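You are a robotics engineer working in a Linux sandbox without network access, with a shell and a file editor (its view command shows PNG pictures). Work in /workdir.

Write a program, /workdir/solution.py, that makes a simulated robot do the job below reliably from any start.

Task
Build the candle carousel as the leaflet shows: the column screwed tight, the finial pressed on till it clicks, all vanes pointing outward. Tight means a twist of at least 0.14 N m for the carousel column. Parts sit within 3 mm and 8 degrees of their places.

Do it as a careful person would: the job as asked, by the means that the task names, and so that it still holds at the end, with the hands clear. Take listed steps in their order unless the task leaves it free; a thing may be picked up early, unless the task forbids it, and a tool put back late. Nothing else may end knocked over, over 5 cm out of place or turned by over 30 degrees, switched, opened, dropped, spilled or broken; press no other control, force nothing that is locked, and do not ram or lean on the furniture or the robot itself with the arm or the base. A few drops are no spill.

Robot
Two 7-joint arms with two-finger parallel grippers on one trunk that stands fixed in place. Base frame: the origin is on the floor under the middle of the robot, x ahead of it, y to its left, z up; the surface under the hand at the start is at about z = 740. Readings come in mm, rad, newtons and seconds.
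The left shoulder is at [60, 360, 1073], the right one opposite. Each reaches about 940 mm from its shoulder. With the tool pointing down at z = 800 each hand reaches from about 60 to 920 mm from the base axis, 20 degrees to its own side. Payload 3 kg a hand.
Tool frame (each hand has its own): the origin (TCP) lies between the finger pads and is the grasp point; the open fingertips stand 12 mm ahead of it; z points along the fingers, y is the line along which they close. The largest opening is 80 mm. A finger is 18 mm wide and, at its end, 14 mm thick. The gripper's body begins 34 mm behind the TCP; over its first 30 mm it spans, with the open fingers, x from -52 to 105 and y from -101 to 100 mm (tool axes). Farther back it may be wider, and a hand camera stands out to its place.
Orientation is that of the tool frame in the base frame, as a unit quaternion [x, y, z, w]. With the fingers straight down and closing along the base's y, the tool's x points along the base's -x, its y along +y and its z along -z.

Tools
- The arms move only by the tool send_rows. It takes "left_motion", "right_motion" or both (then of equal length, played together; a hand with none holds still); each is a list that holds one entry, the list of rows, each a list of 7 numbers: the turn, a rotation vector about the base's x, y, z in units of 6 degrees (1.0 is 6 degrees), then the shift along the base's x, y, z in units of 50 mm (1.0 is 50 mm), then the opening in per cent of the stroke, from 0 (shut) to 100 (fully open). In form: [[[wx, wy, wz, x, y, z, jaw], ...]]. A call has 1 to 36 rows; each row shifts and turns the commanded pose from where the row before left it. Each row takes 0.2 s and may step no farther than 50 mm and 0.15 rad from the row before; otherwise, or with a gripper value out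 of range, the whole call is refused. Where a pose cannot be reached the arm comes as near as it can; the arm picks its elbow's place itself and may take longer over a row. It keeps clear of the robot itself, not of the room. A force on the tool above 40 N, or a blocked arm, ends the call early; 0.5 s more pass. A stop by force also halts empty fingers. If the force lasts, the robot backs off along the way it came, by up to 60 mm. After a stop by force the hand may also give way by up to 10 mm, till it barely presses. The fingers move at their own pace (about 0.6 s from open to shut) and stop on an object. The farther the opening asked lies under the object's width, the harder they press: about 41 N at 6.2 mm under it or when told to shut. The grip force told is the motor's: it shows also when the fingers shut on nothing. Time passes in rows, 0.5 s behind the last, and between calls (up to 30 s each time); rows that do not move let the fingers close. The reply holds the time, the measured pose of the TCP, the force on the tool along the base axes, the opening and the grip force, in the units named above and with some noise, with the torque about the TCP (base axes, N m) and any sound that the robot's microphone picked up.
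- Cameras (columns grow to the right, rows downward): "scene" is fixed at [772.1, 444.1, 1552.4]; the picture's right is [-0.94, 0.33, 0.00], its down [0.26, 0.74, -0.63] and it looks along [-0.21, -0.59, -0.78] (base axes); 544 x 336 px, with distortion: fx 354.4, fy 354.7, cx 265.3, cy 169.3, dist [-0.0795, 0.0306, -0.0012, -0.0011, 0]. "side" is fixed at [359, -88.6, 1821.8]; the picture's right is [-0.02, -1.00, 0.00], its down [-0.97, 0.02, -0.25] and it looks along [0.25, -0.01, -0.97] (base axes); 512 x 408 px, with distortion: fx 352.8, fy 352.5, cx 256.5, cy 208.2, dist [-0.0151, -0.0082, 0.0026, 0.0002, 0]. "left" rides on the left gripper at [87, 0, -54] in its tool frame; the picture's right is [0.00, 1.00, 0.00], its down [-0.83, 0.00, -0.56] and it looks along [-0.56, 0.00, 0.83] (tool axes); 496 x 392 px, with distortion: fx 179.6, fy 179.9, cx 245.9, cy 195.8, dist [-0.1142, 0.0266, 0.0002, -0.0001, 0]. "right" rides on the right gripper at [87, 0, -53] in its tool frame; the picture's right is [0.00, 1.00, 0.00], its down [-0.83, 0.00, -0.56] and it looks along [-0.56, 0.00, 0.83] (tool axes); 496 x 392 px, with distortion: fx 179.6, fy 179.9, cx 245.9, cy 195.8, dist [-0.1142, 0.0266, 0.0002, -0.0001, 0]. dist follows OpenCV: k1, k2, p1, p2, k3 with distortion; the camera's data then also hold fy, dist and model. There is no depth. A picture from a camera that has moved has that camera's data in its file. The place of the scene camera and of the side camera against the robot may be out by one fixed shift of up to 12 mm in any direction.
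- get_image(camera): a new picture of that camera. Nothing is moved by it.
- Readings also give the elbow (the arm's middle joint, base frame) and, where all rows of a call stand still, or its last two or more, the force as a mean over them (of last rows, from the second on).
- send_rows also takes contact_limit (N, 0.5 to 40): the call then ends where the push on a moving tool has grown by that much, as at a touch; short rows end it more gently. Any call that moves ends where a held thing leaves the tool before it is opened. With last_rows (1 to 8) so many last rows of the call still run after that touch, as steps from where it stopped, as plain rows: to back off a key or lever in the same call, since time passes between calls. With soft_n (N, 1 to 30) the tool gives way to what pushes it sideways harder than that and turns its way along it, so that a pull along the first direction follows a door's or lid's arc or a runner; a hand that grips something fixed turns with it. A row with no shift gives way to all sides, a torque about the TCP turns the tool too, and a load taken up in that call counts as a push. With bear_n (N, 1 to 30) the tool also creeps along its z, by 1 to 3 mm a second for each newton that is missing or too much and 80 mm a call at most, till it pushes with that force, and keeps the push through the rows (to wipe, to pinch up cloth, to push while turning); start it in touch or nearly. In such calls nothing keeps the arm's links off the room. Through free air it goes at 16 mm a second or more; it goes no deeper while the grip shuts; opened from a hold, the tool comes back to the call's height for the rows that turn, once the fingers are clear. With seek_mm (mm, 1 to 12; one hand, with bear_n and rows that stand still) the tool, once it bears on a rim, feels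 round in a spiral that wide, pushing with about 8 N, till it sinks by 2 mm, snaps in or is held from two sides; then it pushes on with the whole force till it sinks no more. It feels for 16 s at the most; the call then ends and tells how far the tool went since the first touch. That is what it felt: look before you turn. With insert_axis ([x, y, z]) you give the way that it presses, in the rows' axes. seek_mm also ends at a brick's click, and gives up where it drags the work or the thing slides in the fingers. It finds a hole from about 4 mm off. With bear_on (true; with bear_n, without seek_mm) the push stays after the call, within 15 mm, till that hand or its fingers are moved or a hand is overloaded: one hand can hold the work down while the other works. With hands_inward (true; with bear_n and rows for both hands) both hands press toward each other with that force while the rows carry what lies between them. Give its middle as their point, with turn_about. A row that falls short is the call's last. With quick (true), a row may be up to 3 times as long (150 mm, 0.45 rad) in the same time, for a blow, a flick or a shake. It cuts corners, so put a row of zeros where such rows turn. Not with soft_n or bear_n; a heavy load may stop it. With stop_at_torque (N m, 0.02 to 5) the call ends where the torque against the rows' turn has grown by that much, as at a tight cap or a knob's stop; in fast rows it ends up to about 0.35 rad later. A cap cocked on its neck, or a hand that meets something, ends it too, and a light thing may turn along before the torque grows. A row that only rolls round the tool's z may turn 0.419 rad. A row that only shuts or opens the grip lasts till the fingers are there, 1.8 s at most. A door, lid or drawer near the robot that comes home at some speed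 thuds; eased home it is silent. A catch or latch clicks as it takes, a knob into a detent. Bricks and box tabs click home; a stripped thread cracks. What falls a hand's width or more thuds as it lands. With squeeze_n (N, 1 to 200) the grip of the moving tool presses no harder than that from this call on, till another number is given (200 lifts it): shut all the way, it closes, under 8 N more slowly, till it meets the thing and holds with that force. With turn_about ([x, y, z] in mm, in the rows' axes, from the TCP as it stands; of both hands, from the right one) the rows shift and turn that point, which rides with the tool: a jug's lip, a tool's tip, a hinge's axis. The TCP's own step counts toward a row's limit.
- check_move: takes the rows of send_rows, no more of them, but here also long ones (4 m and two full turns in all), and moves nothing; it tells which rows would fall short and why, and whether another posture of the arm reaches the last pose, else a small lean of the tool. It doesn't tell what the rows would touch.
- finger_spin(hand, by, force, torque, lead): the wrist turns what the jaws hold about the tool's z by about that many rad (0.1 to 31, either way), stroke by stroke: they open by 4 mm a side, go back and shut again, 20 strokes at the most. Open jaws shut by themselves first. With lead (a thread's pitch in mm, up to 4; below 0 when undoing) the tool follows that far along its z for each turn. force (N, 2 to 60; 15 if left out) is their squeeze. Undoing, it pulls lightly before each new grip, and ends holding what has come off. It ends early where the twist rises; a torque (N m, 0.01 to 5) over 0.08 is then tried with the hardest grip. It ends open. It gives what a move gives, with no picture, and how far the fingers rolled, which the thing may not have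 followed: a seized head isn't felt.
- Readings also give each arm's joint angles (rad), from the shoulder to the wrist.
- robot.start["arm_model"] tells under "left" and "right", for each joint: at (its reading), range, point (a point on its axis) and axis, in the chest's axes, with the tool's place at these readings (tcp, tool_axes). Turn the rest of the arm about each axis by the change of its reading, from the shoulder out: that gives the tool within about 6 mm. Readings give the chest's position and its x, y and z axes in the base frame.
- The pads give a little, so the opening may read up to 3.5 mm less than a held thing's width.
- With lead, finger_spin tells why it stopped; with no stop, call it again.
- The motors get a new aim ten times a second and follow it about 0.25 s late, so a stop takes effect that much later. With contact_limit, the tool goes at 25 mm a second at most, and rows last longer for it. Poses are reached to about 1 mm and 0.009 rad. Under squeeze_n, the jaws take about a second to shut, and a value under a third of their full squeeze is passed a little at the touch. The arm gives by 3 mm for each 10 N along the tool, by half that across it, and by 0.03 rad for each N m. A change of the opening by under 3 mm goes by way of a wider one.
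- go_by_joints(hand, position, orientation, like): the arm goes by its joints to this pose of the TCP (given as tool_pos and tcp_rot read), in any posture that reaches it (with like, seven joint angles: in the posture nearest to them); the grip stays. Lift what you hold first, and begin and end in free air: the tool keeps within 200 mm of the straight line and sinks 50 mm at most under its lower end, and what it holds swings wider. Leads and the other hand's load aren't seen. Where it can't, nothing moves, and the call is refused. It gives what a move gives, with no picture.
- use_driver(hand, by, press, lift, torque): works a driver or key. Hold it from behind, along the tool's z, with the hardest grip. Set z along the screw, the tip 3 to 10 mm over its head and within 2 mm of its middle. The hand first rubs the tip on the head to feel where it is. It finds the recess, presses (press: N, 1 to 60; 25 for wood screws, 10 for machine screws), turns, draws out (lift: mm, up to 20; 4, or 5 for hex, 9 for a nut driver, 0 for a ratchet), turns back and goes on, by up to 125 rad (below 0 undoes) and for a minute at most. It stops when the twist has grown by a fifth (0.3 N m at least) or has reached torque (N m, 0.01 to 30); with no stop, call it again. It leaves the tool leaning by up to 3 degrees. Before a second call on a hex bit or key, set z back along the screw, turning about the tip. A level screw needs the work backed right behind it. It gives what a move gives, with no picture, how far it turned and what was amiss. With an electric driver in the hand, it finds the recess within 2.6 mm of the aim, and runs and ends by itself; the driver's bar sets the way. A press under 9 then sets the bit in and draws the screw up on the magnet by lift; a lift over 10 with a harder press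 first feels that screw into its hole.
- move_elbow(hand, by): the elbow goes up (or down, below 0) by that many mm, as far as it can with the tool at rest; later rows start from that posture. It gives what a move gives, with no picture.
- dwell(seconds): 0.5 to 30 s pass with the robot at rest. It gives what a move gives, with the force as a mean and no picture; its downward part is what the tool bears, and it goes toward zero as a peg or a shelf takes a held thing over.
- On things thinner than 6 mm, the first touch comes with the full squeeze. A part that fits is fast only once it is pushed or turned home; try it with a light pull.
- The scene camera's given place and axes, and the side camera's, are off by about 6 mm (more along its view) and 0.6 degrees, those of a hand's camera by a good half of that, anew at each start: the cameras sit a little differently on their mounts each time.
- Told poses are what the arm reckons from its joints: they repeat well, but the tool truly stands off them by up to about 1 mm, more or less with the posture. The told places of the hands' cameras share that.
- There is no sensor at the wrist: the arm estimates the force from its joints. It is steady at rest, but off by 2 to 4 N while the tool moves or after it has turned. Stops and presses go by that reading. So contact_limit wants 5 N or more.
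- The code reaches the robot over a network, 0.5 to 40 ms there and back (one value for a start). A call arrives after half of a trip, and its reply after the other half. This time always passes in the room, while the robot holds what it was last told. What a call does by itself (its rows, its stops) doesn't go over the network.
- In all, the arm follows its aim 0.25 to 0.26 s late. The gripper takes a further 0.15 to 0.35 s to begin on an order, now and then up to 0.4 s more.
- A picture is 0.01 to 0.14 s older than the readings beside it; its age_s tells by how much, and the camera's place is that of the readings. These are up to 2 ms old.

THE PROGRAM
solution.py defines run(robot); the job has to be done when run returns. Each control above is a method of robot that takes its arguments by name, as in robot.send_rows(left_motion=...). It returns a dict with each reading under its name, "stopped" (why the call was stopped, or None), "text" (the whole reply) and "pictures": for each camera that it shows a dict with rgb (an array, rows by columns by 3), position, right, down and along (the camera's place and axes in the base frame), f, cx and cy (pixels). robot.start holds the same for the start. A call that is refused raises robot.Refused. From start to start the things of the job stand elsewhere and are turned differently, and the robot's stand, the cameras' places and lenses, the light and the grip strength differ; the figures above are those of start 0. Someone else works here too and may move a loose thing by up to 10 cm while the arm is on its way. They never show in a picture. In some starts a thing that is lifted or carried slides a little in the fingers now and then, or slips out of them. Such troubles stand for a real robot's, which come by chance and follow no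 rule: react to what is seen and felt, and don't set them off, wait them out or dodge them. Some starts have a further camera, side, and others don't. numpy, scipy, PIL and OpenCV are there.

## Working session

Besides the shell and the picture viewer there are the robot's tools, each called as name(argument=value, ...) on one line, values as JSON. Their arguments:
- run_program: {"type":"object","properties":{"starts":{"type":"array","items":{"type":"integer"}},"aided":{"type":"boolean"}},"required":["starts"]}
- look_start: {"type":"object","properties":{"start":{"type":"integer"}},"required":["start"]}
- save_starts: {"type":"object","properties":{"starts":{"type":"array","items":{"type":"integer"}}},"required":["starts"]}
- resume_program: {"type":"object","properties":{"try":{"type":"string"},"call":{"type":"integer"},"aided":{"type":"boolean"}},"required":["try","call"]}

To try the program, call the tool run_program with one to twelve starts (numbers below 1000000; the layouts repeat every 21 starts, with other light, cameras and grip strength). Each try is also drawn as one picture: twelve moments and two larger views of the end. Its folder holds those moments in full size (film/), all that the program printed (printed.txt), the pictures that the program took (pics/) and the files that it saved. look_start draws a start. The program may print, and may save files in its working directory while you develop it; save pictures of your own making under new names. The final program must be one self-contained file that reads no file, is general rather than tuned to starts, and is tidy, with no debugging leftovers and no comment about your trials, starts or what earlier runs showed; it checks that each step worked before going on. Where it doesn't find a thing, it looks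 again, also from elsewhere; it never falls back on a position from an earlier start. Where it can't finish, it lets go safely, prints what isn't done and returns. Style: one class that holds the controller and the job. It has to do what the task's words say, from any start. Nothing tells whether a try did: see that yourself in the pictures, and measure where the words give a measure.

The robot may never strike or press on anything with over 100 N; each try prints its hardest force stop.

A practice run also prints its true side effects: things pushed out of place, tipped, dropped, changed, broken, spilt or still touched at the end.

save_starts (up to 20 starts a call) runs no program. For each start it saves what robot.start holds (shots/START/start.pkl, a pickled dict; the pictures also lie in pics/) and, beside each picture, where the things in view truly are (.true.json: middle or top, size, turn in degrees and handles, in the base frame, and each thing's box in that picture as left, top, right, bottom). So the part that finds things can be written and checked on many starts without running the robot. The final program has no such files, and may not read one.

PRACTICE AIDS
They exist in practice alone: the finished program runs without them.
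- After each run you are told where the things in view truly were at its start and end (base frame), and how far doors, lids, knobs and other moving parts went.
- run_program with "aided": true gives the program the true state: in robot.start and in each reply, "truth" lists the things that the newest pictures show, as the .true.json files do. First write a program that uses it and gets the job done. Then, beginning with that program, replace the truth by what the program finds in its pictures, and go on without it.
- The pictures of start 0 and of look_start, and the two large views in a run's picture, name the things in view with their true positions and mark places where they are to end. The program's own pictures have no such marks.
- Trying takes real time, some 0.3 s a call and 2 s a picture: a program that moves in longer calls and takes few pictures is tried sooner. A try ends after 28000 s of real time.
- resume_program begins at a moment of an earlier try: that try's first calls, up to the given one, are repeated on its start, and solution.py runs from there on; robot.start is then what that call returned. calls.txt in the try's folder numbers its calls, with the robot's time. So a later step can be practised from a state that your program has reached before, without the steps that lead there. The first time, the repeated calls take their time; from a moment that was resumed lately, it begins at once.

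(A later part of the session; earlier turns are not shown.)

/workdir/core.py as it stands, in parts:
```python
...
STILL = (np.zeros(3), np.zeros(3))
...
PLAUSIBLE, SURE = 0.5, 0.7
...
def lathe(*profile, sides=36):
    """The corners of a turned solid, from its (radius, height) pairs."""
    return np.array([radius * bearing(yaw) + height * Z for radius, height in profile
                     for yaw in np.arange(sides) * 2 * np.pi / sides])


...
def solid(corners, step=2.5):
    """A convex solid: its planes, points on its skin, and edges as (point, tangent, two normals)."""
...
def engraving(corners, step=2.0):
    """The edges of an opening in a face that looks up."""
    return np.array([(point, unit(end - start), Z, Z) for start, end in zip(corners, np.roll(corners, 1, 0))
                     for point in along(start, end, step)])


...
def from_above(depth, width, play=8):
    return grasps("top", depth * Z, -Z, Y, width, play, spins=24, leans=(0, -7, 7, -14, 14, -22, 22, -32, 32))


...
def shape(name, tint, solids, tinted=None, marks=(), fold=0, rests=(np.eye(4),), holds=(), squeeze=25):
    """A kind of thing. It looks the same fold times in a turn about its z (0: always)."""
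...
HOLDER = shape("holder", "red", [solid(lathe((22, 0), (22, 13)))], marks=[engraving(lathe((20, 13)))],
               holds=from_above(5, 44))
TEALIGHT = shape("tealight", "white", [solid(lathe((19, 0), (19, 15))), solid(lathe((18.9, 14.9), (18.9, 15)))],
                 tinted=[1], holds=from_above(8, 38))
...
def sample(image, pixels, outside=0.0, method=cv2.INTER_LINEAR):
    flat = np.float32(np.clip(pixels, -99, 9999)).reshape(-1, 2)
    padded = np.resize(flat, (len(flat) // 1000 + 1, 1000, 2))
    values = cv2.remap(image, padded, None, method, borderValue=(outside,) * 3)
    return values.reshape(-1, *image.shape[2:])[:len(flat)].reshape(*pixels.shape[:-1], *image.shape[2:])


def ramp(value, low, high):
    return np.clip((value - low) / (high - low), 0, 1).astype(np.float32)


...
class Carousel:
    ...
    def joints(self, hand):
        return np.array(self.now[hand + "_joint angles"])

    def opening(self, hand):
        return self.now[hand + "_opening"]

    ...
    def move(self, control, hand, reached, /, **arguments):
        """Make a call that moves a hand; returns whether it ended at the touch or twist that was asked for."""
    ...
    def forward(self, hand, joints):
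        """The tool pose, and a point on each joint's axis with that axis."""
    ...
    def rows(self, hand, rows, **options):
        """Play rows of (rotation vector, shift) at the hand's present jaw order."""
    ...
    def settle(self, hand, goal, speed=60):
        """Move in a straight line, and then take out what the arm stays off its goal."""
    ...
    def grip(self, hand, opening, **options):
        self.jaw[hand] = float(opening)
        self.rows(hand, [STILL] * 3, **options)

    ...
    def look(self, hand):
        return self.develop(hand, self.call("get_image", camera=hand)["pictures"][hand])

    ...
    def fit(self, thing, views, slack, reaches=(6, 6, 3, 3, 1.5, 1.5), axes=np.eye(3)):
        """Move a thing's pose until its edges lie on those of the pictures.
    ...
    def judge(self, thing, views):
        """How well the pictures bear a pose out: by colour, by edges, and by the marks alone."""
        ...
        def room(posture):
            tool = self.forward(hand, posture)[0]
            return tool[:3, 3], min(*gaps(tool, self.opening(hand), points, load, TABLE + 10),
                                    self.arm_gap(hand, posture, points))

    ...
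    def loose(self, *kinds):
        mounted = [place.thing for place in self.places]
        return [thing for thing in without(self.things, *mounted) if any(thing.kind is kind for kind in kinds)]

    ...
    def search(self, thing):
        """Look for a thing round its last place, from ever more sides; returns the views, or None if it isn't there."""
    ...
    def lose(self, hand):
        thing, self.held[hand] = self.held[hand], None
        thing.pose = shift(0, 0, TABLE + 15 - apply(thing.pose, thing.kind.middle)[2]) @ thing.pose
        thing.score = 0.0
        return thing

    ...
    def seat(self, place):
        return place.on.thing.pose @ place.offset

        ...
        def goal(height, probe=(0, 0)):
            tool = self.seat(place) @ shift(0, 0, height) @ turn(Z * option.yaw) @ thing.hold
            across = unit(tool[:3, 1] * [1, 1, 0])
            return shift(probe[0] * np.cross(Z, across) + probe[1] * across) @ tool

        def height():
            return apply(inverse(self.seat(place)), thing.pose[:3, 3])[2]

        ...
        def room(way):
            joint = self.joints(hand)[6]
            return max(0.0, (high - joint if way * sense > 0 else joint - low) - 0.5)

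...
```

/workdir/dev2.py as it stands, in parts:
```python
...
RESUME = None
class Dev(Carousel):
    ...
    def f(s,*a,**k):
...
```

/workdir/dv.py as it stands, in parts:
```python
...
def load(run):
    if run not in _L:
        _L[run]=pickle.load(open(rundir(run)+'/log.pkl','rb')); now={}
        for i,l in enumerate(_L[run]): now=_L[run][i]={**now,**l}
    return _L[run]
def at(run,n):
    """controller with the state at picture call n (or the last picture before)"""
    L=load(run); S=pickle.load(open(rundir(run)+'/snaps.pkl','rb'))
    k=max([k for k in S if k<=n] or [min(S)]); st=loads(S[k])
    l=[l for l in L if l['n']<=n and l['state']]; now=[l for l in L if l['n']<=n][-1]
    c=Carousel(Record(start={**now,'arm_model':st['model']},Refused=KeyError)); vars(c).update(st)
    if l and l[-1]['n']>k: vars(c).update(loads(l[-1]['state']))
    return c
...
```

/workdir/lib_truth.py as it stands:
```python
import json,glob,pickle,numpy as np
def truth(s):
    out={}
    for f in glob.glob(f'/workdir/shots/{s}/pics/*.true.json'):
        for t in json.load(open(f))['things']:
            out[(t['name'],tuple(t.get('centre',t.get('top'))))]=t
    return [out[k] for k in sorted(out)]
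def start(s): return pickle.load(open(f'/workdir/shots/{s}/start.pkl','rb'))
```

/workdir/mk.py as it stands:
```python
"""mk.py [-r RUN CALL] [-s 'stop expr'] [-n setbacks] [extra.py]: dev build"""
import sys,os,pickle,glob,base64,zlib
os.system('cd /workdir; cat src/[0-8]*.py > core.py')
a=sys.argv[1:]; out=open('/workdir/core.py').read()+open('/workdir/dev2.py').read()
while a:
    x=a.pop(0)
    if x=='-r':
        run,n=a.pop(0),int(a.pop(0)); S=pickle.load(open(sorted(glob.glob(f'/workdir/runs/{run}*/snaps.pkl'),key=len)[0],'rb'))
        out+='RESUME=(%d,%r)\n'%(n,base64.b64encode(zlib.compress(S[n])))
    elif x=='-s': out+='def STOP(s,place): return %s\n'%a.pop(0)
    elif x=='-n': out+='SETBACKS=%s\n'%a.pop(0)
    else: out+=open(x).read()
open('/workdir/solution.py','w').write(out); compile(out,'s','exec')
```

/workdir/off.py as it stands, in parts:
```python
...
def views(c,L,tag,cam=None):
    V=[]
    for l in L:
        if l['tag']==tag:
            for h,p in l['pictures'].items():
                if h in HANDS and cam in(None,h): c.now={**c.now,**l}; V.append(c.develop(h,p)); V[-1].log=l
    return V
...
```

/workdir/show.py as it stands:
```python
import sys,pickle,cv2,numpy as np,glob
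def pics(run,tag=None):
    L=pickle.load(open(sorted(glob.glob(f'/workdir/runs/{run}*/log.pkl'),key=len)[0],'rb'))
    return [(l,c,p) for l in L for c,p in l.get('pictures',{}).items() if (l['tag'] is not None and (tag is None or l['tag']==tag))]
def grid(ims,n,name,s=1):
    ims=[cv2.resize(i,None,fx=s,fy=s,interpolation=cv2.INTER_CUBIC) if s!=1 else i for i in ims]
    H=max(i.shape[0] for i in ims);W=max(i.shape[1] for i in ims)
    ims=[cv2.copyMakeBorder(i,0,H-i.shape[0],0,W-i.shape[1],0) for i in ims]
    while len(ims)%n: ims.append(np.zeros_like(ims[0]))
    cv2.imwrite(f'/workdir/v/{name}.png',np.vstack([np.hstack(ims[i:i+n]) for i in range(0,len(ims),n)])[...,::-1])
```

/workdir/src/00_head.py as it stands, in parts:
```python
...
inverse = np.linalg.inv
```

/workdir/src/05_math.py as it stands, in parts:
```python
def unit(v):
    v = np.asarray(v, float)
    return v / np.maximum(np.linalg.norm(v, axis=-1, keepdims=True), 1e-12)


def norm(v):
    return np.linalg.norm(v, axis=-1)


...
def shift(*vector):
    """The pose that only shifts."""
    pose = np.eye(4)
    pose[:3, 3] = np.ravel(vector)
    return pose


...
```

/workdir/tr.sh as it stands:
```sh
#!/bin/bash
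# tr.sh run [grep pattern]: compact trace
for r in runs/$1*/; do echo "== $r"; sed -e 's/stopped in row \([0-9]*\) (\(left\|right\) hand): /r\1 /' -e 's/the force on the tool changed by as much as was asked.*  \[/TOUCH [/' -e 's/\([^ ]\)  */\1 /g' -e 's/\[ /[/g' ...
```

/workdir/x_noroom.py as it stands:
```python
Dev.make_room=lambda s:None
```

```bash
cd /workdir; cat > ed.py <<'E'
"""tiny edit helper: R(file, old, new); F(file, name, newtext) replaces a whole def"""
import re,glob
def _p(f): return glob.glob(f'/workdir/src/{f}*')[0] if f[0].isdigit() else '/workdir/'+f
def R(f,old,new,n=1):
    p=_p(f); s=open(p).read(); assert s.count(old)>=1 and (n is None or s.count(old)==n),(f,old[:60],s.count(old)); open(p,'w').write(s.replace(old,new))
def F(f,name,new):
    p=_p(f); s=open(p).read(); m=re.search(r'^( *)def %s\('%name,s,re.M); ind=m.group(1)
    e=re.compile(r'\n+(?=^ {0,%d}[^ \n])'%len(ind),re.M).search(s,m.end()); end=e.start() if e else len(s.rstrip())
    open(p,'w').write(s[:m.start()]+new.strip('\n')+s[end:] if new else s[:m.start()]+s[end:].lstrip('\n'))
E
python3 - <<'E'
from ed import *
R('06','''TEALIGHT = shape("tealight", "white", [solid(lathe((19, 0), (19, 15))), solid(lathe((18.9, 14.9), (18.9, 15)))],
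                 tinted=[1], holds=from_above(8, 38))''','''TEALIGHT = shape("tealight", "white", [solid(lathe((19.2, 0), (19.2, 18))), solid(lathe((19, 18.2), (19, 18.3)))],
                 tinted=[1], holds=from_above(7, 38), contrast="light")''')
R('06','holds=(), squeeze=25):','holds=(), contrast=None):')
R('06','grasps=holds, squeeze=squeeze, skin','grasps=holds, contrast=contrast or tint, skin')
R('06',', squeeze=200)',')',2); R('06',', squeeze=35)',')'); R('06',', squeeze=30)',')')
R('06','[solid(lathe((22, 0), (22, 13)))], marks=[engraving(lathe((20, 13)))]','[solid(lathe((21.8, 0), (22, 12.6)))], marks=[engraving(lathe((20.4, 12.6)))]')
R('07','''"table": neutral * ramp(glow, -1.2, -0.8)}''','''"table": neutral * ramp(glow, -1.2, -0.8),
            "light": 4 * light - 3 * ramp(np.hypot(a, b), 0.4, 0.6)}''')
R('07','np.maximum(colour[:, :-16] - colour[:, 16:], 0)','ramp(colour[:, :-16] - colour[:, 16:], 0, 1)')
R('20','thing.kind.tint','thing.kind.contrast',None); R('20','if thing.kind.contrast == kind.tint','if thing.kind.tint == kind.tint')
R('20','Record(tint="table"','Record(contrast="table"')
R('20','list(sample(tint, pixels - 1.2 * normals) * (1 - sample(tint, pixels + 2.2 * normals)))','list(ramp(sample(tint, pixels - 1.2 * normals) - sample(tint, pixels + 2.2 * normals), 0, 1))')
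R('50','self.grip(hand, 0, squeeze_n=thing.kind.squeeze)','self.grip(hand, 0)')
R('60','self.grip(hand, 0, squeeze_n=200)','self.grip(hand, 0)'); R('60','self.grip(hand, 0, squeeze_n=30)','self.grip(hand, 0)')
R('10','''    def grip(self, hand, opening, **options):
        self.jaw[hand] = float(opening)
        self.rows(hand, [STILL] * 3, **options)''','''    def grip(self, hand, opening):
        self.jaw[hand] = float(opening)
        self.rows(hand, [STILL] * 3)''')
F('50','check_hold','''
    def check_hold(self, hand, fresh=False):
        """See how the thing lies in the hand. A fresh grip has centred it; later on it may have slid or turned."""
        thing, view = self.held[hand], self.look(hand)
        if self.opening(hand) < thing.grasp.width - 6:
            raise RuntimeError(f"the {self.lose(hand).kind.name} slipped out")
        before, matches = view.tool @ inverse(thing.hold), []
        down = unit(np.cross(view.tool[:3, 1], np.cross(-Z, view.tool[:3, 1])))
        slides = [way * length for length in (3, 6, 9) for way in (down, view.tool[:3, 2])]
        trials = [(0.05, np.zeros(3), [0.5, 0.2, 0.1, 0.005, 0.005, 0.005] if fresh else [0.05] * 3 + [0.001] * 3),
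                  (0.02, np.zeros(3), [0.1, 0.1, 5, 0.003, 0.003, 0.003])]
        trials += [(0, slide, [5, 0.2, 5, 0.01, 0.2, 0.01]) for slide in [np.zeros(3)] + slides]
        for bonus, slide, slack in trials:
            thing.pose = shift(slide) @ before
            self.fit(thing, [view], slack, axes=view.tool[:3, :3])
            matches.append((self.judge(thing, [view]).score + bonus, thing.pose))
            if len(matches) > 2 and max(score for score, _ in matches) > SURE + 0.1:
                break
        score, pose = max(matches, key=lambda match: match[0])
        if score > PLAUSIBLE:
            thing.hold = inverse(pose) @ view.tool
        thing.pose = self.pose(hand) @ inverse(thing.hold)
        if score <= PLAUSIBLE:
            raise RuntimeError(f"the {thing.kind.name} isn't in the hand as it should be")
''')
R('50','self.check_hold(hand, self.look(hand), fresh=True)','self.check_hold(hand, fresh=True)')
R('50','self.check_hold(giver, self.look(giver))','self.check_hold(giver)')
R('50','self.check_hold(taker, self.look(taker), fresh=True)','self.check_hold(taker, fresh=True)')
R('60','self.check_hold(hand, views[-1])','self.check_hold(hand)')
R('60','''                self.line(hand, goal(seat.stop - 1 - force / 3, probe), 12, contact_limit=force)
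''','''                self.line(hand, goal(seat.stop - 1 - force / 3, probe), 12, contact_limit=force)
                self.check_hold(hand)
''')
R('60','''            self.settle(hand, goal(seat.entry + 3.5, probe), 25)
''','''            self.settle(hand, goal(seat.entry + 4, probe), 25)
''')
R('60','''                if height() > seat.entry - 4.5:
                    break
''','''                if height() > seat.entry - 4.5:
                    break
            self.line(hand, shift(0, 0, seat.entry + 5 - height()) @ self.pose(hand), 25)
            self.check_hold(hand)
''')
R('30','''            a, b = start[0][:3, 3], end[0][:3, 3]
            for posture in np.linspace(start[1], end[1], int(np.abs(end[1] - start[1]).max() / 0.05 + norm(b - a) / 20) + 2):
                point, gap = room(posture)
                aside = norm(np.linspace(a, b, 20) - point).min()
                needed = min(14, *(spare - 1.5 + 0.15 * norm(point - place) for place, spare in tight))
                if gap < needed or aside > 170 or point[2] < min(a[2], b[2]) - 40:
                    return False
            return True
''','''            count = np.abs(end[1] - start[1]).max() / 0.05 + norm(end[0][:3, 3] - start[0][:3, 3]) / 20
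            for posture in np.linspace(start[1], end[1], int(count) + 2):
                point, gap = room(posture)
                if gap < min(14, *(spare - 1.5 + 0.15 * norm(point - place) for place, spare in tight)):
                    return False
            return True
''')
F('10','swing','''
    def swing(self, hand, goal, joints):
        """Go by the joints; a way that bends far off the straight line is taken in halves."""
        line = np.linspace(self.aim[hand][:3, 3], goal[:3, 3], 30)
        postures = np.linspace(self.joints(hand), joints, 9)
        poses = [self.forward(hand, posture)[0] for posture in postures]
        if any(norm(line - pose[:3, 3]).min() > 150 or pose[2, 3] < line[:, 2].min() - 35 for pose in poses):
            self.swing(hand, poses[4], postures[4])
            return self.swing(hand, goal, joints)
        self.move("go_by_joints", hand, goal, position=goal[:3, 3].tolist(), like=joints.tolist(),
                  orientation=Rotation.from_matrix(goal[:3, :3]).as_quat().tolist(), hand=hand)
''')
R('dev2.py','''    def check_hold(s,h,view,fresh=False):
        t=s.held[h]
        try: super().check_hold(h,view,fresh)
        finally:
''','''    def look(s,h): s.last=super().look(h); return s.last
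    def check_hold(s,h,fresh=False):
        t=s.held[h]
        try: super().check_hold(h,fresh)
        finally:
            view=s.last
''')
E
cat > x_vanes.py <<'E'
_lp=Dev.list_places
def _lp2(s):
    _lp(s)
    if not RESUME:
        s.places=[p for p in s.places if p.kind not in (HOLDER,TEALIGHT)]
Dev.list_places=_lp2
_lack=Dev.lacking
Dev.lacking=lambda s,k: 3-len(s.loose(k)) if k in (HOLDER,TEALIGHT) else _lack(s,k)
E
python3 mk.py -n 3 x_noroom.py x_vanes.py
```

```text
(no output)
```

run_program(starts=[9,3], aided=true)

```text
start 9: the program ran to its end; ended at 423 s after 326 calls; force stops 0; side effects: carousel vane is still touched; picture: runs/019_start9/film.png
truly, at the start (base frame, mm): carousel base middle [587.0, -150.0, 758.0], turned -90.0 degrees; tealight holder middle [516.0, 151.0, 746.0], turned 170.0 degrees; tall tealight middle [725.0, 16.0, 749.0], turned -137.0 degrees; tealight holder middle [396.0, -148.0, 746.0], turned -141.0 degrees; tall tealight middle [551.0, -12.0, 749.0], turned 133.0 degrees; tealight holder middle [479.0, -13.0, 746.0], turned 161.0 degrees; tall tealight middle [634.0, -4.0, 749.0], turned 5.0 degrees; vane hub middle [392.0, -380.0, 762.0], turned -130.0 degrees; blue vane middle [394.0, -242.0, 751.0], turned -176.0 degrees; blue vane middle [604.0, -286.0, 751.0], turned 169.0 degrees; blue vane middle [530.0, -407.0, 751.0], turned -50.0 degrees; blue vane middle [539.0, -532.0, 751.0], turned -171.0 degrees; blue vane middle [628.0, -551.0, 751.0], turned 132.0 degrees; blue vane middle [832.0, -458.0, 751.0], turned -12.0 degrees; carousel column middle [440.0, -521.0, 811.0], turned -28.0 degrees; red finial middle [716.0, -177.0, 758.0], turned 107.0 degrees
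truly, at the end (base frame, mm): carousel base middle [587.0, -151.0, 758.0], turned -89.0 degrees; tealight holder middle [516.0, 151.0, 746.0], turned 170.0 degrees; tall tealight middle [725.0, 16.0, 749.0], turned -137.0 degrees; tealight holder middle [396.0, -148.0, 746.0], turned -141.0 degrees; tall tealight middle [551.0, -12.0, 749.0], turned 133.0 degrees; tealight holder middle [479.0, -13.0, 746.0], turned 161.0 degrees; tall tealight middle [634.0, -4.0, 749.0], turned 5.0 degrees; vane hub middle [587.0, -151.0, 906.0], turned -126.0 degrees; blue vane middle [562.0, -94.0, 906.0], turned 115.0 degrees; blue vane middle [381.0, 58.0, 751.0], turned -179.0 degrees; blue vane middle [530.0, -407.0, 751.0], turned -50.0 degrees; blue vane middle [539.0, -532.0, 751.0], turned -171.0 degrees; blue vane middle [628.0, -551.0, 751.0], turned 132.0 degrees; blue vane middle [832.0, -458.0, 751.0], turned -12.0 degrees; carousel column middle [587.0, -151.0, 838.0], turned -154.0 degrees; red finial middle [587.0, -149.0, 939.0], turned 105.0 degrees
Setback: the hub doesn't go into its place.
Setback: the hub doesn't sit in its place.
Setback: the vane isn't in the hand as it should be.

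start 3: the program ran to its end; ended at 442 s after 326 calls; force stops 0; side effects: carousel vane is still touched; picture: runs/019_start3/film.png
truly, at the start (base frame, mm): carousel base middle [587.0, -150.0, 758.0], turned -90.0 degrees; tealight holder middle [405.0, 118.0, 746.0], turned 131.0 degrees; tall tealight middle [393.0, -193.0, 749.0], turned 59.0 degrees; tealight holder middle [597.0, 212.0, 746.0], turned -84.0 degrees; tall tealight middle [627.0, 105.0, 749.0], turned 101.0 degrees; tealight holder middle [698.0, 26.0, 746.0], turned 141.0 degrees; tall tealight middle [737.0, -103.0, 749.0], turned -139.0 degrees; vane hub middle [428.0, -282.0, 762.0], turned -89.0 degrees; blue vane middle [646.0, -327.0, 765.0], turned -91.0 degrees; blue vane middle [696.0, -328.0, 765.0], turned -91.0 degrees; blue vane middle [600.0, 38.0, 751.0], turned 16.0 degrees; blue vane middle [594.0, -527.0, 751.0], turned 35.0 degrees; blue vane middle [837.0, -419.0, 751.0], turned 90.0 degrees; blue vane middle [430.0, -487.0, 751.0], turned 1.0 degrees; carousel column middle [387.0, -370.0, 811.0], turned -129.0 degrees; red finial middle [494.0, -383.0, 758.0], turned -100.0 degrees
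truly, at the end (base frame, mm): carousel base middle [585.0, -151.0, 758.0], turned -109.0 degrees; tealight holder middle [405.0, 118.0, 746.0], turned 131.0 degrees; tall tealight middle [393.0, -193.0, 749.0], turned 59.0 degrees; tealight holder middle [597.0, 212.0, 746.0], turned -84.0 degrees; tall tealight middle [627.0, 105.0, 749.0], turned 101.0 degrees; tealight holder middle [698.0, 26.0, 746.0], turned 141.0 degrees; tall tealight middle [737.0, -103.0, 749.0], turned -139.0 degrees; vane hub middle [585.0, -151.0, 903.0], turned -127.0 degrees; blue vane middle [484.0, 123.0, 751.0], turned 108.0 degrees; blue vane middle [696.0, -328.0, 765.0], turned -91.0 degrees; blue vane middle [561.0, -96.0, 913.0], turned 114.0 degrees; blue vane middle [594.0, -527.0, 751.0], turned 35.0 degrees; blue vane middle [837.0, -419.0, 751.0], turned 90.0 degrees; blue vane middle [430.0, -487.0, 751.0], turned 1.0 degrees; carousel column middle [585.0, -151.0, 835.0], turned -150.0 degrees; red finial middle [584.0, -150.0, 936.0], turned -108.0 degrees
Setback: the hub doesn't sit in its place.
Setback: the vane isn't in the hand as it should be.
Setback: the vane isn't in the hand as it should be.
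```

```bash
cd /workdir; sed -i 's/| grep -E/| grep -v TOUCH | grep -E/' tr.sh; ./tr.sh 019_start9 . 130 | cut -c1-130 | awk 'NR<200' | grep -v settled
```

```text
== runs/019_start9/
   0 0 survey
  17 23 locate base 3 0.90 moved [-0.1 -0.7 -0.2] err [0.2 -1.7 -0.4] tilt 0/0 marks 0.57
  17 23 leaflet[887 -164 873] 0.46 vane[394 -243 751] 0.86 vane[539 -533 751] 0.85 vane[605 -287 751] 0.84 vane[832 -459 751] 0.85
  17 23 mount column
  17 23 take right column[441 -522 799] ('top', 0.0, 1, 0, 0)2.0
  20 38 locate column 1 0.89 moved [-0.9 -1.1 -0. ] err [0.1 -1.6 -0.6] tilt 0/0 
  23 41 locate column 2 0.86 moved [0.1 0.1 -0. ] err [0.2 -1.4 -0.7] tilt 0/0 
  25 42 hold right fresh 0.85 op 26.7 off [0.9 -0. 0.4] [-0.2 0.2 0. ] err [0.3 -1.1 -0.5] tilt 0/0
  26 44 insert right column
  34 51 hold right 0.73 op 26.7 off [0.9 -0. 0.4] [-0.2 0.1 0. ] err [-0.4 -0.5 0.4] tilt 0/0
  34 51 locate base 3 0.93 moved [1. 1.5 -0. ] err [1.1 -0.2 -0.5] tilt 0/0 marks 0.88
  40 58 pressed True short [-0.6 -0.3 3.4] z 769.5 F [-1.7, 0.8, 0.6]
  41 58 hold right 0.61 op 26.6 off [0.9 -0. 0.4] [-0.2 0.1 0. ] err [0.5 -0.4 -0. ] tilt 0/0
  41 58 screw right
  44 62 ! send_rows r6 the torque grew by the amount asked; the commanded pose is [586.8 -150.5 878.6] F [-2.5, -0.1, 3.1]
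  58 84 ! send_rows r8 the torque grew by the amount asked; the commanded pose is [587.5 -150.1 876.4] F [3.5, 0.4, 0.6]
  72 106 ! send_rows r7 the torque grew by the amount asked; the commanded pose is [587.2 -150.9 875. ] F [-0.1, -1.1, -1.3]
  86 130 ! send_rows r10 the torque grew by the amount asked; the commanded pose is [587.4 -151. 874.5] F [-0.5, 0.3, 3.1]
  93 143 ! send_rows r23 the torque grew by the amount asked; the commanded pose is [587.3 -151.2 874.6] F [0.5, -0.9, -0.2]
  96 146 confirm right column
  99 147 locate base 2 0.97 moved [-0.5 -0.7 0. ] err [0.6 0. -0.4] tilt 0/0 marks 0.93
  99 147 locate column 2 0.68 moved [-0.2 -0.3 0.3] err [0.3 -0.2 -3.6] tilt 0/0 
  99 147 mount hub
  99 147 take right hub[393 -382 762] ('top', 0.0, 1, 0, 0)1.2
 103 153 locate hub 1 0.92 moved [-0.1 1. 0. ] err [0.8 -0.7 -0.4] tilt 0/0 marks 0.99
 106 156 locate hub 2 0.85 moved [-0.1 -0.2 0. ] err [0.8 -0.8 -0.4] tilt 0/0 marks 0.96
 108 158 hold right fresh 0.75 op 17.1 off [-0.1 -0. 0.7] [-0.1 0.4 -0.1] err [0.9 -1. -0.1] tilt 0/0
 109 160 insert right hub
 117 167 hold right 0.82 op 17.1 off [-0.1 -0. 0.7] [-0.1 0.4 -0.1] err [0.7 -0.1 -0.3] tilt 0/0
 117 167 locate column 3 0.72 moved [0.3 0.2 0.3] err [0.6 0. -3.3] tilt 0/0 
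 122 174 pressed True short [-0.1 -0.1 6.4] z 884.5 F [0.3, -0.5, 0.7]
 123 174 hold right 0.80 op 17.1 off [-0.1 -0. 0.7] [-0.1 0.4 -0.1] err [0.4 -0.1 0.5] tilt 0/0
 124 176 pressed True short [0. -0.1 8. ] z 884.5 F [-1.2, -0.4, 1.1]
 125 176 hold right 0.80 op 17.1 off [-0.1 -0. 0.7] [-0.1 0.4 -0.1] err [0.5 -0.1 0.5] tilt 0/0
 127 178 hold right 0.83 op 17.1 off [-0.1 -0. 0.7] [-0.1 0.4 -0.1] err [0.1 0. -0.3] tilt 0/0
 129 181 pressed True short [-0.4 0.9 6.3] z 884.4 F [0.9, 1.9, 0.9]
 130 181 hold right 0.80 op 17.1 off [-0.1 -0. 0.7] [-0.1 0.4 -0.1] err [0.2 -0.6 0.4] tilt 0/0
 131 183 pressed True short [-0.3 0.9 7.9] z 884.4 F [-0.3, 0.3, 0.3]
 132 183 hold right 0.80 op 17.1 off [-0.1 -0. 0.7] [-0.1 0.4 -0.1] err [0.3 -0.6 0.4] tilt 0/0
 134 185 hold right 0.84 op 17.1 off [-0.1 -0. 0.7] [-0.1 0.4 -0.1] err [0.2 -0.3 -0.2] tilt 0/0
 139 189 pressed True short [-0.3 0.8 30.4] z 908.5 F [-0.1, 0.7, -0.3]
 140 189 hold right 0.81 op 17.1 off [-0.1 -0. 0.8] [-0.1 0.4 -0.1] err [0.1 -0.7 0.6] tilt 0/0
 142 190 hold right 0.82 op 17.1 off [-0. -0. 0.8] [-0.1 0.4 -0.2] err [1.1 -0.7 -0. ] tilt 0/0
 144 194 pressed True short [0.7 -0.2 6.3] z 884.5 F [-0.2, -2.2, 0.9]
 145 194 hold right 0.80 op 17.1 off [-0. -0. 0.8] [-0.1 0.4 -0.2] err [1. -0.4 0.5] tilt 0/0
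 146 195 pressed True short [0.8 -0. 8. ] z 884.5 F [1.0, 0.1, -0.4]
 147 195 hold right 0.79 op 17.1 off [-0. -0. 0.8] [-0.1 0.4 -0.2] err [1.1 -0.2 0.5] tilt 0/0
 149 197 hold right 0.84 op 17.1 off [-0. -0. 0.8] [-0.1 0.4 -0.2] err [0.8 -0.3 -0.4] tilt 0/0
 153 200 pressed True short [0.5 -0.2 30.4] z 908.6 F [0.6, -0.6, 0.3]
 154 200 hold right 0.83 op 17.1 off [-0. -0. 0.8] [-0.1 0.4 -0.2] err [0.2 -0.1 0.6] tilt 0/0
 156 201 hold right 0.83 op 17.1 off [-0. -0. 0.8] [-0.1 0.4 -0.2] err [1. 0.1 0.4] tilt 0/0
 161 206 pressed True short [-0. 0.5 30.3] z 908.5 F [0.0, -0.7, -0.5]
 162 206 hold right 0.82 op 17.1 off [-0. -0. 0.7] [-0.1 0.5 -0.2] err [0.7 -0.5 0.4] tilt 0/0
 164 206 hold right 0.84 op 17.1 off [-0. -0. 0.7] [-0. 0.5 -0.2] err [0.7 -0.6 0.3] tilt 0/0
 166 209 pressed True short [0.1 -0.2 30.3] z 908.4 F [-1.0, -0.2, -0.6]
 167 209 hold right 0.82 op 17.1 off [-0. -0. 0.7] [-0. 0.5 -0.2] err [0.3 -0.1 0.4] tilt 1/1
 169 209 hold right 0.83 op 17.1 off [-0. -0. 0.7] [-0. 0.5 -0.2] err [-0. -0.2 -0.2] tilt 1/1
 170 210 SETBACK the hub doesn't go into its place
 170 210 recover
 171 211 put_down right
 176 220 mount hub
 176 220 search hub[381 60 762]
 180 224 -> hub[381 60 762] 2 0.85 err [0.8 0. -0. ] tilt 0/0
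 180 224 take right hub[381 60 762] ('top', 0.0, 1, 0, 0)0.2
 183 227 locate hub 1 0.85 moved [-0.3 -0. 0. ] err [0.5 -0. -0. ] tilt 0/0 marks 0.29
 186 230 locate hub 2 0.64 moved [-0.1 0.2 0. ] err [0.4 0.2 -0. ] tilt 0/0 marks 0.30
 188 232 hold right fresh 0.60 op 17.1 off [-0.5 0. -0.1] [-0.1 0.2 -0.1] err [0.4 0.7 0.1] tilt 0/0
 189 234 insert right hub
 197 241 hold right 0.81 op 17.1 off [-0.5 0. -0.1] [-0.1 0.2 -0.1] err [0.5 -0.4 0.1] tilt 0/0
 197 241 locate column 3 0.76 moved [-0.1 -0.4 0.3] err [0.5 -0.3 -3. ] tilt 0/0 
 202 248 pressed True short [0. 0. 5.8] z 884.3 F [-2.6, -2.7, 1.4]
 203 248 hold right 0.82 op 17.1 off [-0.4 0. -0.1] [-0.1 0.2 -0.1] err [0.4 0. 0.3] tilt 0/0
 205 251 confirm right hub
 208 252 locate column 2 0.10 moved [0. 0. 0.] err [0.5 -0.3 -3. ] tilt 0/0 
 208 252 SETBACK the hub doesn't sit in its place
 208 252 recover
 210 254 find_carousel
 210 254 search base[588 -151 752]
 214 260 -> base[588 -151 752] 2 0.97 err [0.9 -0.3 -0. ] tilt 0/0
 214 260 locate base 2 0.96 moved [-0.1 -0.2 -0.1] err [0.9 -0.5 -0.1] tilt 0/0 marks 0.70
 214 260 mount hub
 214 260 search hub[587 -151 903]
 218 265 -> hub[588 -151 906] 2 T 0.87 err [0.7 -0.2 0.1] tilt 0/0
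 218 265 mount finial
 218 265 take right finial[717 -178 758] ('top', 0.0, 1, 7, 0)1.3
 222 283 locate finial 1 0.91 moved [0.3 0.6 -0. ] err [0.8 -0.6 0.4] tilt 0/0 
 225 286 locate finial 2 0.85 moved [-0.1 0.2 -0. ] err [0.8 -0.4 0.4] tilt 0/0 
 227 287 hold right fresh 0.79 op 19.9 off [0.4 -0. 0.9] [-0. -0.2 -0. ] err [1.2 -0. -0.4] tilt 0/0
 228 289 insert right finial
 236 299 hold right 0.83 op 19.9 off [0.4 -0. 0.9] [-0. -0.2 -0. ] err [1.2 -0.4 -0.6] tilt 0/0
 236 299 locate hub 3 0.93 moved [-0.4 0. 0. ] err [0.3 -0.2 0.1] tilt 0/0 marks 0.93
 240 305 ! send_rows snap [588. -150.3 939. ] F [-1.2, -1.9, 12.6]
 240 305 pressed False short [1. 0.8 6.8] z 919.9 F [-1.2, -1.9, 12.6]
 241 305 hold right 0.77 op 19.9 off [-1.1 -0. 2. ] [-0.1 0. -0. ] err [-1.1 -0.5 0.6] tilt 1/1
 244 308 confirm right finial
 247 310 locate hub 2 0.88 moved [-0.2 0.4 0.3] err [0.2 0.2 0.4] tilt 1/1 marks 0.92
 247 310 locate finial 2 0.73 moved [0.5 0.1 -0.1] err [0.2 -0.3 -0.2] tilt 1/1 
 247 310 mount vane
 247 310 set_aside vane[605 -287 751]
 247 310 take right vane[605 -287 751] ('tenon', 2, 1, 0, 0)2.7
 251 319 locate vane 1 0.85 moved [0.1 0.8 -0.4] err [0.9 -0.2 -0.8] tilt 89/90 
 254 323 locate vane 2 0.81 moved [-0.2 0.2 -0.1] err [0.7 0. -0.9] tilt 89/90 
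 256 326 put_down right
 262 340 search vane[381 60 750]
 266 345 -> vane[381 58 751] 2 0.89 err [0.5 0.2 -0.3] tilt 90/90
 266 345 take right vane[394 -243 751] ('ends', 0, 1, 0, 0)2.4
 270 357 locate vane 1 0.86 moved [0.1 1.1 -0.3] err [0.3 0.3 -0.7] tilt 90/90 
 273 360 locate vane 2 0.83 moved [-0.3 0. -0.2] err [0.1 0.3 -0.9] tilt 90/90 
 275 363 hold right fresh 0.81 op 39.1 off [-0.1 -0.1 0.2] [-0.1 -0.3 -0. ] err [-0.4 0.3 -1.1] tilt 90/90
 276 364 pass_on right blade
 280 373 hold right 0.82 op 39.1 off [2.8 0.1 -1.5] [0.1 -0.5 0.3] err [0.6 4.5 0.2] tilt 90/90
 280 373 take left vane[382 168 839] ('blade', 0.0, -1, 0, 0)2.0
 285 378 locate vane 2 0.75 moved [-1.1 -3.7 0.7] err [-0.6 0.5 0.6] tilt 89/90 
 288 382 locate vane 3 0.75 moved [-0.9 -5.4 -0.2] err [-0.3 -1.2 -0.4] tilt 90/90 
 290 383 locate vane 4 0.75 moved [-0.7 -6.1 -0.3] err [-0.2 -1.8 -0.5] tilt 90/90 
 294 387 hold left fresh 0.84 op 1.6 off [3.5 0.1 -1.9] [-0.2 -2.3 0.1] err [0.9 -4.8 -0.3] tilt 89/89
 294 387 pass_on left top
 296 390 hold left 0.93 op 1.6 off [3.3 0.1 -3.8] [-0.3 -1. 0. ] err [3. -2.5 -4.1] tilt 45/45
 296 390 take right vane[382 169 831] ('top', 0.0, 1, 0, 0)1.2
 303 395 locate vane 3 0.83 moved [-2.7 4.1 3.5] err [0.4 1.7 -0.7] tilt 45/45 
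 306 399 locate vane 4 0.82 moved [-2.6 3.9 3.5] err [0.4 1.5 -0.6] tilt 44/45 
 308 400 locate vane 5 0.81 moved [-2.6 4. 3.6] err [0.4 1.6 -0.6] tilt 44/45 
 312 404 hold right fresh 0.70 op 11.4 off [1. -0. 0.4] [0.2 0.9 -0.1] err [0.1 1.6 0.5] tilt 45/45
 313 407 insert right vane
 321 417 hold right 0.68 op 11.2 off [1. -0. 0.4] [0.2 0.9 -0.1] err [-0.6 1.1 -0.4] tilt 1/1
 321 417 locate hub 3 0.88 moved [0.3 0. -0.1] err [0.5 0.2 0.2] tilt 1/1 marks 0.89
 325 423 pressed True short [0.5 1.3 3.5] z 885.2 F [-0.1, 1.1, 0.3]
 326 423 hold right 0.05 op 11.2 off [1. -0. 0.4] [0.2 0.9 -0.1] err [-0.5 1. -0.9] tilt 1/1
 326 423 SETBACK the vane isn't in the hand as it should be
 326 423 end, wall 448
```

```bash
cd /workdir; ./tr.sh 019_start3 . 125 | grep -v -e settled -e 'locate base' | awk 'NR>7 && (NR<22 || NR>36)' | tail -n 75; cat > q2.py <<'E'
from dv import *
for r in ('019_start9','019_start3'):
  for l in load(r):
    if 40<=l['n']<=100 and 'stop_at_torque' in l['args']: print(l['n'],len(l['args']['right_motion'][0]),l['args']['stop_at_torque'],(l['stopped'] or '')[8:18],l['right_tool_pos'],'j7',l['right_joint angles'][6],l['right_ft_force'],l['right_wrist_torque'],[ (x['centre'][2],x['yaw'],x['tilt']) for x in l.get('truth',[]) if ('column' in x['name'] or 'base' in x['name'])])
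E
python3 q2.py
```

```text
 141 209 search hub[585 -151 902]
 145 214 -> hub[585 -151 903] 2 T 0.79 err [-0.4 0.1 -0.4] tilt 0/0
 145 214 mount finial
 145 214 take right finial[494 -383 758] ('top', 0.0, 1, 0, 0)0.4
 148 222 locate finial 1 0.85 moved [0.2 0.1 -0. ] err [0.3 -0. 0.4] tilt 0/0 
 151 225 locate finial 2 0.82 moved [-0.1 -0.1 -0. ] err [0.2 -0.2 0.4] tilt 0/0 
 153 227 hold right fresh 0.81 op 19.6 off [0.8 0. 0.3] [0. -0.1 -0. ] err [-0. -0.2 -0.5] tilt 0/0
 154 229 insert right finial
 162 234 hold right 0.66 op 19.6 off [0.8 0. 0.3] [0. -0.1 -0. ] err [-0.4 -0.5 -0.6] tilt 1/1
 162 234 locate hub 3 0.86 moved [-0.1 0.1 -0.2] err [-0.4 0.2 -0.7] tilt 0/0 marks 0.86
 168 242 ! send_rows snap [586.3 -151.1 934.9] F [-2.9, -4.2, 12.4]
 168 242 pressed False short [0.7 -0.2 6.9] z 916.2 F [-2.9, -4.2, 12.4]
 169 242 hold right 0.56 op 19.6 off [0.8 0. 0.3] [0. -0.1 -0. ] err [-0.5 0.1 -0.3] tilt 0/1
 172 245 confirm right finial
 175 246 locate hub 2 0.82 moved [0.2 -0.3 0.1] err [-0.2 -0.1 -0.6] tilt 1/1 marks 0.84
 175 246 locate finial 2 0.73 moved [-0.4 0.2 -0.1] err [-0.1 0. -1.2] tilt 2/1 
 175 246 mount vane
 175 246 search vane[675 -349 751]
 179 251 -> vane[696 -327 764] 2 T 0.81 err [0.2 0.5 -0.5] tilt 2/2
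 179 251 search vane[643 -301 765]
 183 257 -> vane[646 -326 765] 2 T 0.84 err [0.4 1.1 0.1] tilt 3/2
 183 257 take right vane[646 -326 765] ('top', 0.0, 1, 0, 0)1.1
 189 276 locate vane 2 0.82 moved [-0.8 -1.1 -1.5] err [-0.3 -0.1 -1.5] tilt 3/2 
 192 280 locate vane 3 0.81 moved [0.2 0.2 0.3] err [-0.2 0.1 -1.1] tilt 3/2 
 194 281 hold right fresh 0.52 op 11.2 off [-3.1 0. -8.3] [-0. 8.9 0.1] err [0.5 -1.2 -5.5] tilt 6/3
 195 283 pass_on right blade
 199 296 hold right 0.59 op 11.2 off [-3.1 0. -8.3] [-0. 8.9 0.1] err [-1. 4.9 -2.6] tilt 49/41
 199 296 take left vane[510 142 830] ('blade', 0.0, -1, 0, 0)1.1
 206 302 locate vane 3 0.90 moved [0.6 -5.9 3.3] err [0.5 -0.9 -0.1] tilt 41/41 
 209 306 locate vane 4 0.84 moved [0.5 -6. 3. ] err [-0.5 -1.1 0.3] tilt 40/41 
 211 307 locate vane 5 0.85 moved [0.7 -6. 2.7] err [0.6 -1.2 -0.9] tilt 40/41 
 215 312 hold left fresh 0.86 op 1.5 off [3.3 -0.1 -3.7] [-0.2 -0. 0.1] err [2.8 -1.9 -4.8] tilt 40/40
 215 312 pass_on left top
 217 313 hold left 0.94 op 1.5 off [3.3 -0.1 -3.7] [-0.2 -0. 0.1] err [3. -1.6 -5. ] tilt 45/45
 217 313 take right vane[511 139 832] ('top', 0.0, 1, 0, 0)1.1
 224 318 locate vane 3 0.71 moved [-3.4 4. 4.3] err [-0.2 2.4 -0.8] tilt 44/45 
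 227 321 locate vane 4 0.69 moved [-3.5 3.9 4.3] err [-1.1 2.2 -0.8] tilt 44/45 
 229 322 locate vane 5 0.69 moved [-3.5 3.9 4.4] err [-0.1 2.2 -0.8] tilt 44/45 
 233 327 hold right fresh 0.68 op 11.2 off [0.8 -0. -0.2] [0.1 1.3 -0.1] err [-0.3 3.3 0.9] tilt 45/45
 234 329 insert right vane
 242 338 hold right 0.73 op 11.2 off [0.8 -0. -0.2] [0.1 1.3 -0.1] err [-1.4 2.7 -1.9] tilt 1/1
 242 338 locate hub 3 0.87 moved [-0.1 -0. 0. ] err [-0.4 -0.1 -0.6] tilt 1/1 marks 0.85
 249 345 pressed True short [-0.6 0.5 14.1] z 892.2 F [0.5, 2.2, 3.5]
 250 345 hold right 0.24 op 11.2 off [0.8 -0. -0.2] [0.1 1.3 -0.1] err [-1.7 2.3 -1.7] tilt 1/1
 250 345 SETBACK the vane isn't in the hand as it should be
 250 345 recover
 251 346 put_down right
 256 356 mount vane
 256 356 search vane[510 130 758]
 262 367 -> vane[484 122 751] 2 0.88 err [0. -0.7 -0.4] tilt 90/90
 263 370 take right vane[600 37 751] ('ends', 0, 1, 0, 0)1.2
 267 377 locate vane 1 0.84 moved [-0.1 0.7 -0.3] err [-0.1 -0.1 -0.6] tilt 90/90 
 270 381 locate vane 2 0.82 moved [0.5 0.4 -0.4] err [0.4 0.3 -1. ] tilt 91/90 
 272 383 hold right fresh 0.71 op 39.1 off [1.8 0.1 -1.2] [-0. 0.4 0.3] err [0.3 0.1 -1.4] tilt 90/90
 273 385 pass_on right blade
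 276 391 hold right 0.81 op 39.1 off [4.9 0.2 -2.3] [0.6 -0.4 0.4] err [-0.8 5.3 1. ] tilt 90/90
 276 391 take left vane[382 18 841] ('blade', 0.0, -1, 0, 0)1.4
 283 398 locate vane 3 0.89 moved [0.2 -5.7 -0.5] err [0.2 -0.3 -0.2] tilt 90/90 
 286 401 locate vane 4 0.87 moved [0.3 -5.8 -0.6] err [0.2 -0.3 -0.2] tilt 90/90 
 288 402 locate vane 5 0.81 moved [0.4 -5.8 -0.7] err [0.3 -0.3 -0.3] tilt 90/90 
 292 407 hold left fresh 0.85 op 1.5 off [4.5 -0.2 -1.8] [-0.4 -2.3 -0. ] err [2.1 -3.8 -0.5] tilt 88/89
 292 407 pass_on left top
 294 410 hold left 0.89 op 1.5 off [4.5 -0.2 -1.8] [-0.4 -2.3 -0. ] err [2.9 -1.1 -3.5] tilt 44/45
 294 410 take right vane[382 20 832] ('top', 0.0, 1, 0, 0)1.0
 301 415 locate vane 3 0.70 moved [-3.4 2.9 2.5] err [-0.4 1.8 -0.2] tilt 45/45 
 304 418 locate vane 4 0.67 moved [-3.5 2.3 2.6] err [-0.5 1.2 -0.1] tilt 45/45 
 306 419 locate vane 5 0.67 moved [-3.7 2.5 2.8] err [-0.5 1.4 0. ] tilt 45/45 
 310 424 hold right fresh 0.67 op 11.2 off [2.3 -0.1 -1.5] [0.1 1.2 -0.2] err [-0.8 3.3 1.1] tilt 46/45
 311 427 insert right vane
 319 435 hold right 0.72 op 11.2 off [2.3 -0.1 -1.5] [0.1 1.2 -0.2] err [-1.6 3. -2.2] tilt 1/1
 319 435 locate hub 3 0.88 moved [-0.3 0.2 0.2] err [-0.6 0.1 -0.4] tilt 1/2 marks 0.83
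 325 442 pressed True short [-0.1 0.5 14.7] z 892.0 F [-0.4, 0.7, -0.8]
 326 442 hold right 0.23 op 11.2 off [2.3 -0.1 -1.5] [0.1 1.2 -0.2] err [-1.9 2.6 -1.7] tilt 1/2
 326 442 SETBACK the vane isn't in the hand as it should be
 326 442 end, wall 469
44 9 0.15 in row 6 ( [586.8, -150.5, 878.6] j7 0.464 [-2.5, -0.1, 3.1] [-0.11, 0.04, 0.18] [(758.0, -89.0, 0), (839.0, -89.0, 0)]
51 28 0.25  [587.7, -151.0, 877.0] j7 0.183 [-0.8, -2.1, 8.0] [-0.3, 0.06, 0.03] [(758.0, -89.0, 0), (839.0, -127.0, 0)]
58 19 0.15 in row 8 ( [587.5, -150.1, 876.4] j7 -1.667 [3.5, 0.4, 0.6] [-0.08, 0.42, 0.04] [(758.0, -89.0, 0), (839.0, 155.0, 0)]
65 28 0.25  [587.0, -150.2, 876.1] j7 -1.941 [-1.2, -0.5, 9.0] [0.06, 0.24, 0.03] [(758.0, -89.0, 0), (839.0, 115.0, 0)]
72 19 0.15 in row 7 ( [587.2, -150.9, 875.0] j7 -1.857 [-0.1, -1.1, -1.3] [0.03, -0.06, 0.04] [(758.0, -89.0, 0), (839.0, 40.0, 0)]
79 28 0.25  [587.6, -151.0, 874.8] j7 -2.131 [-3.8, -2.3, 14.5] [0.0, 0.28, 0.17] [(758.0, -89.0, 0), (838.0, 0.0, 0)]
86 19 0.15 in row 10  [587.4, -151.0, 874.5] j7 -1.072 [-0.5, 0.3, 3.1] [-0.08, 0.1, 0.3] [(758.0, -89.0, 0), (838.0, -124.0, 0)]
93 28 0.25 in row 23  [587.3, -151.2, 874.6] j7 -1.497 [0.5, -0.9, -0.2] [-0.07, 0.18, 0.19] [(758.0, -89.0, 0), (838.0, -154.0, 0)]Traceback (most recent call last):
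  File "/workdir/q2.py", line 4, in <module>
    if 40<=l['n']<=100 and 'stop_at_torque' in l['args']: print(l['n'],len(l['args']['right_motion'][0]),l['args']['stop_at_torque'],(l['stopped'] or '')[8:18],l['right_tool_pos'],'j7',l['right_joint angles'][6],l['right_ft_force'],l['right_wrist_torque'],[ (x['centre'][2],x['yaw'],x['tilt']) for x in l.get('truth',[]) if ('column' in x['name'] or 'base' in x['name'])])
                                                                           ~~~~~~~~~^^^^^^^^^^^^^^^^
KeyError: 'right_motion'
```

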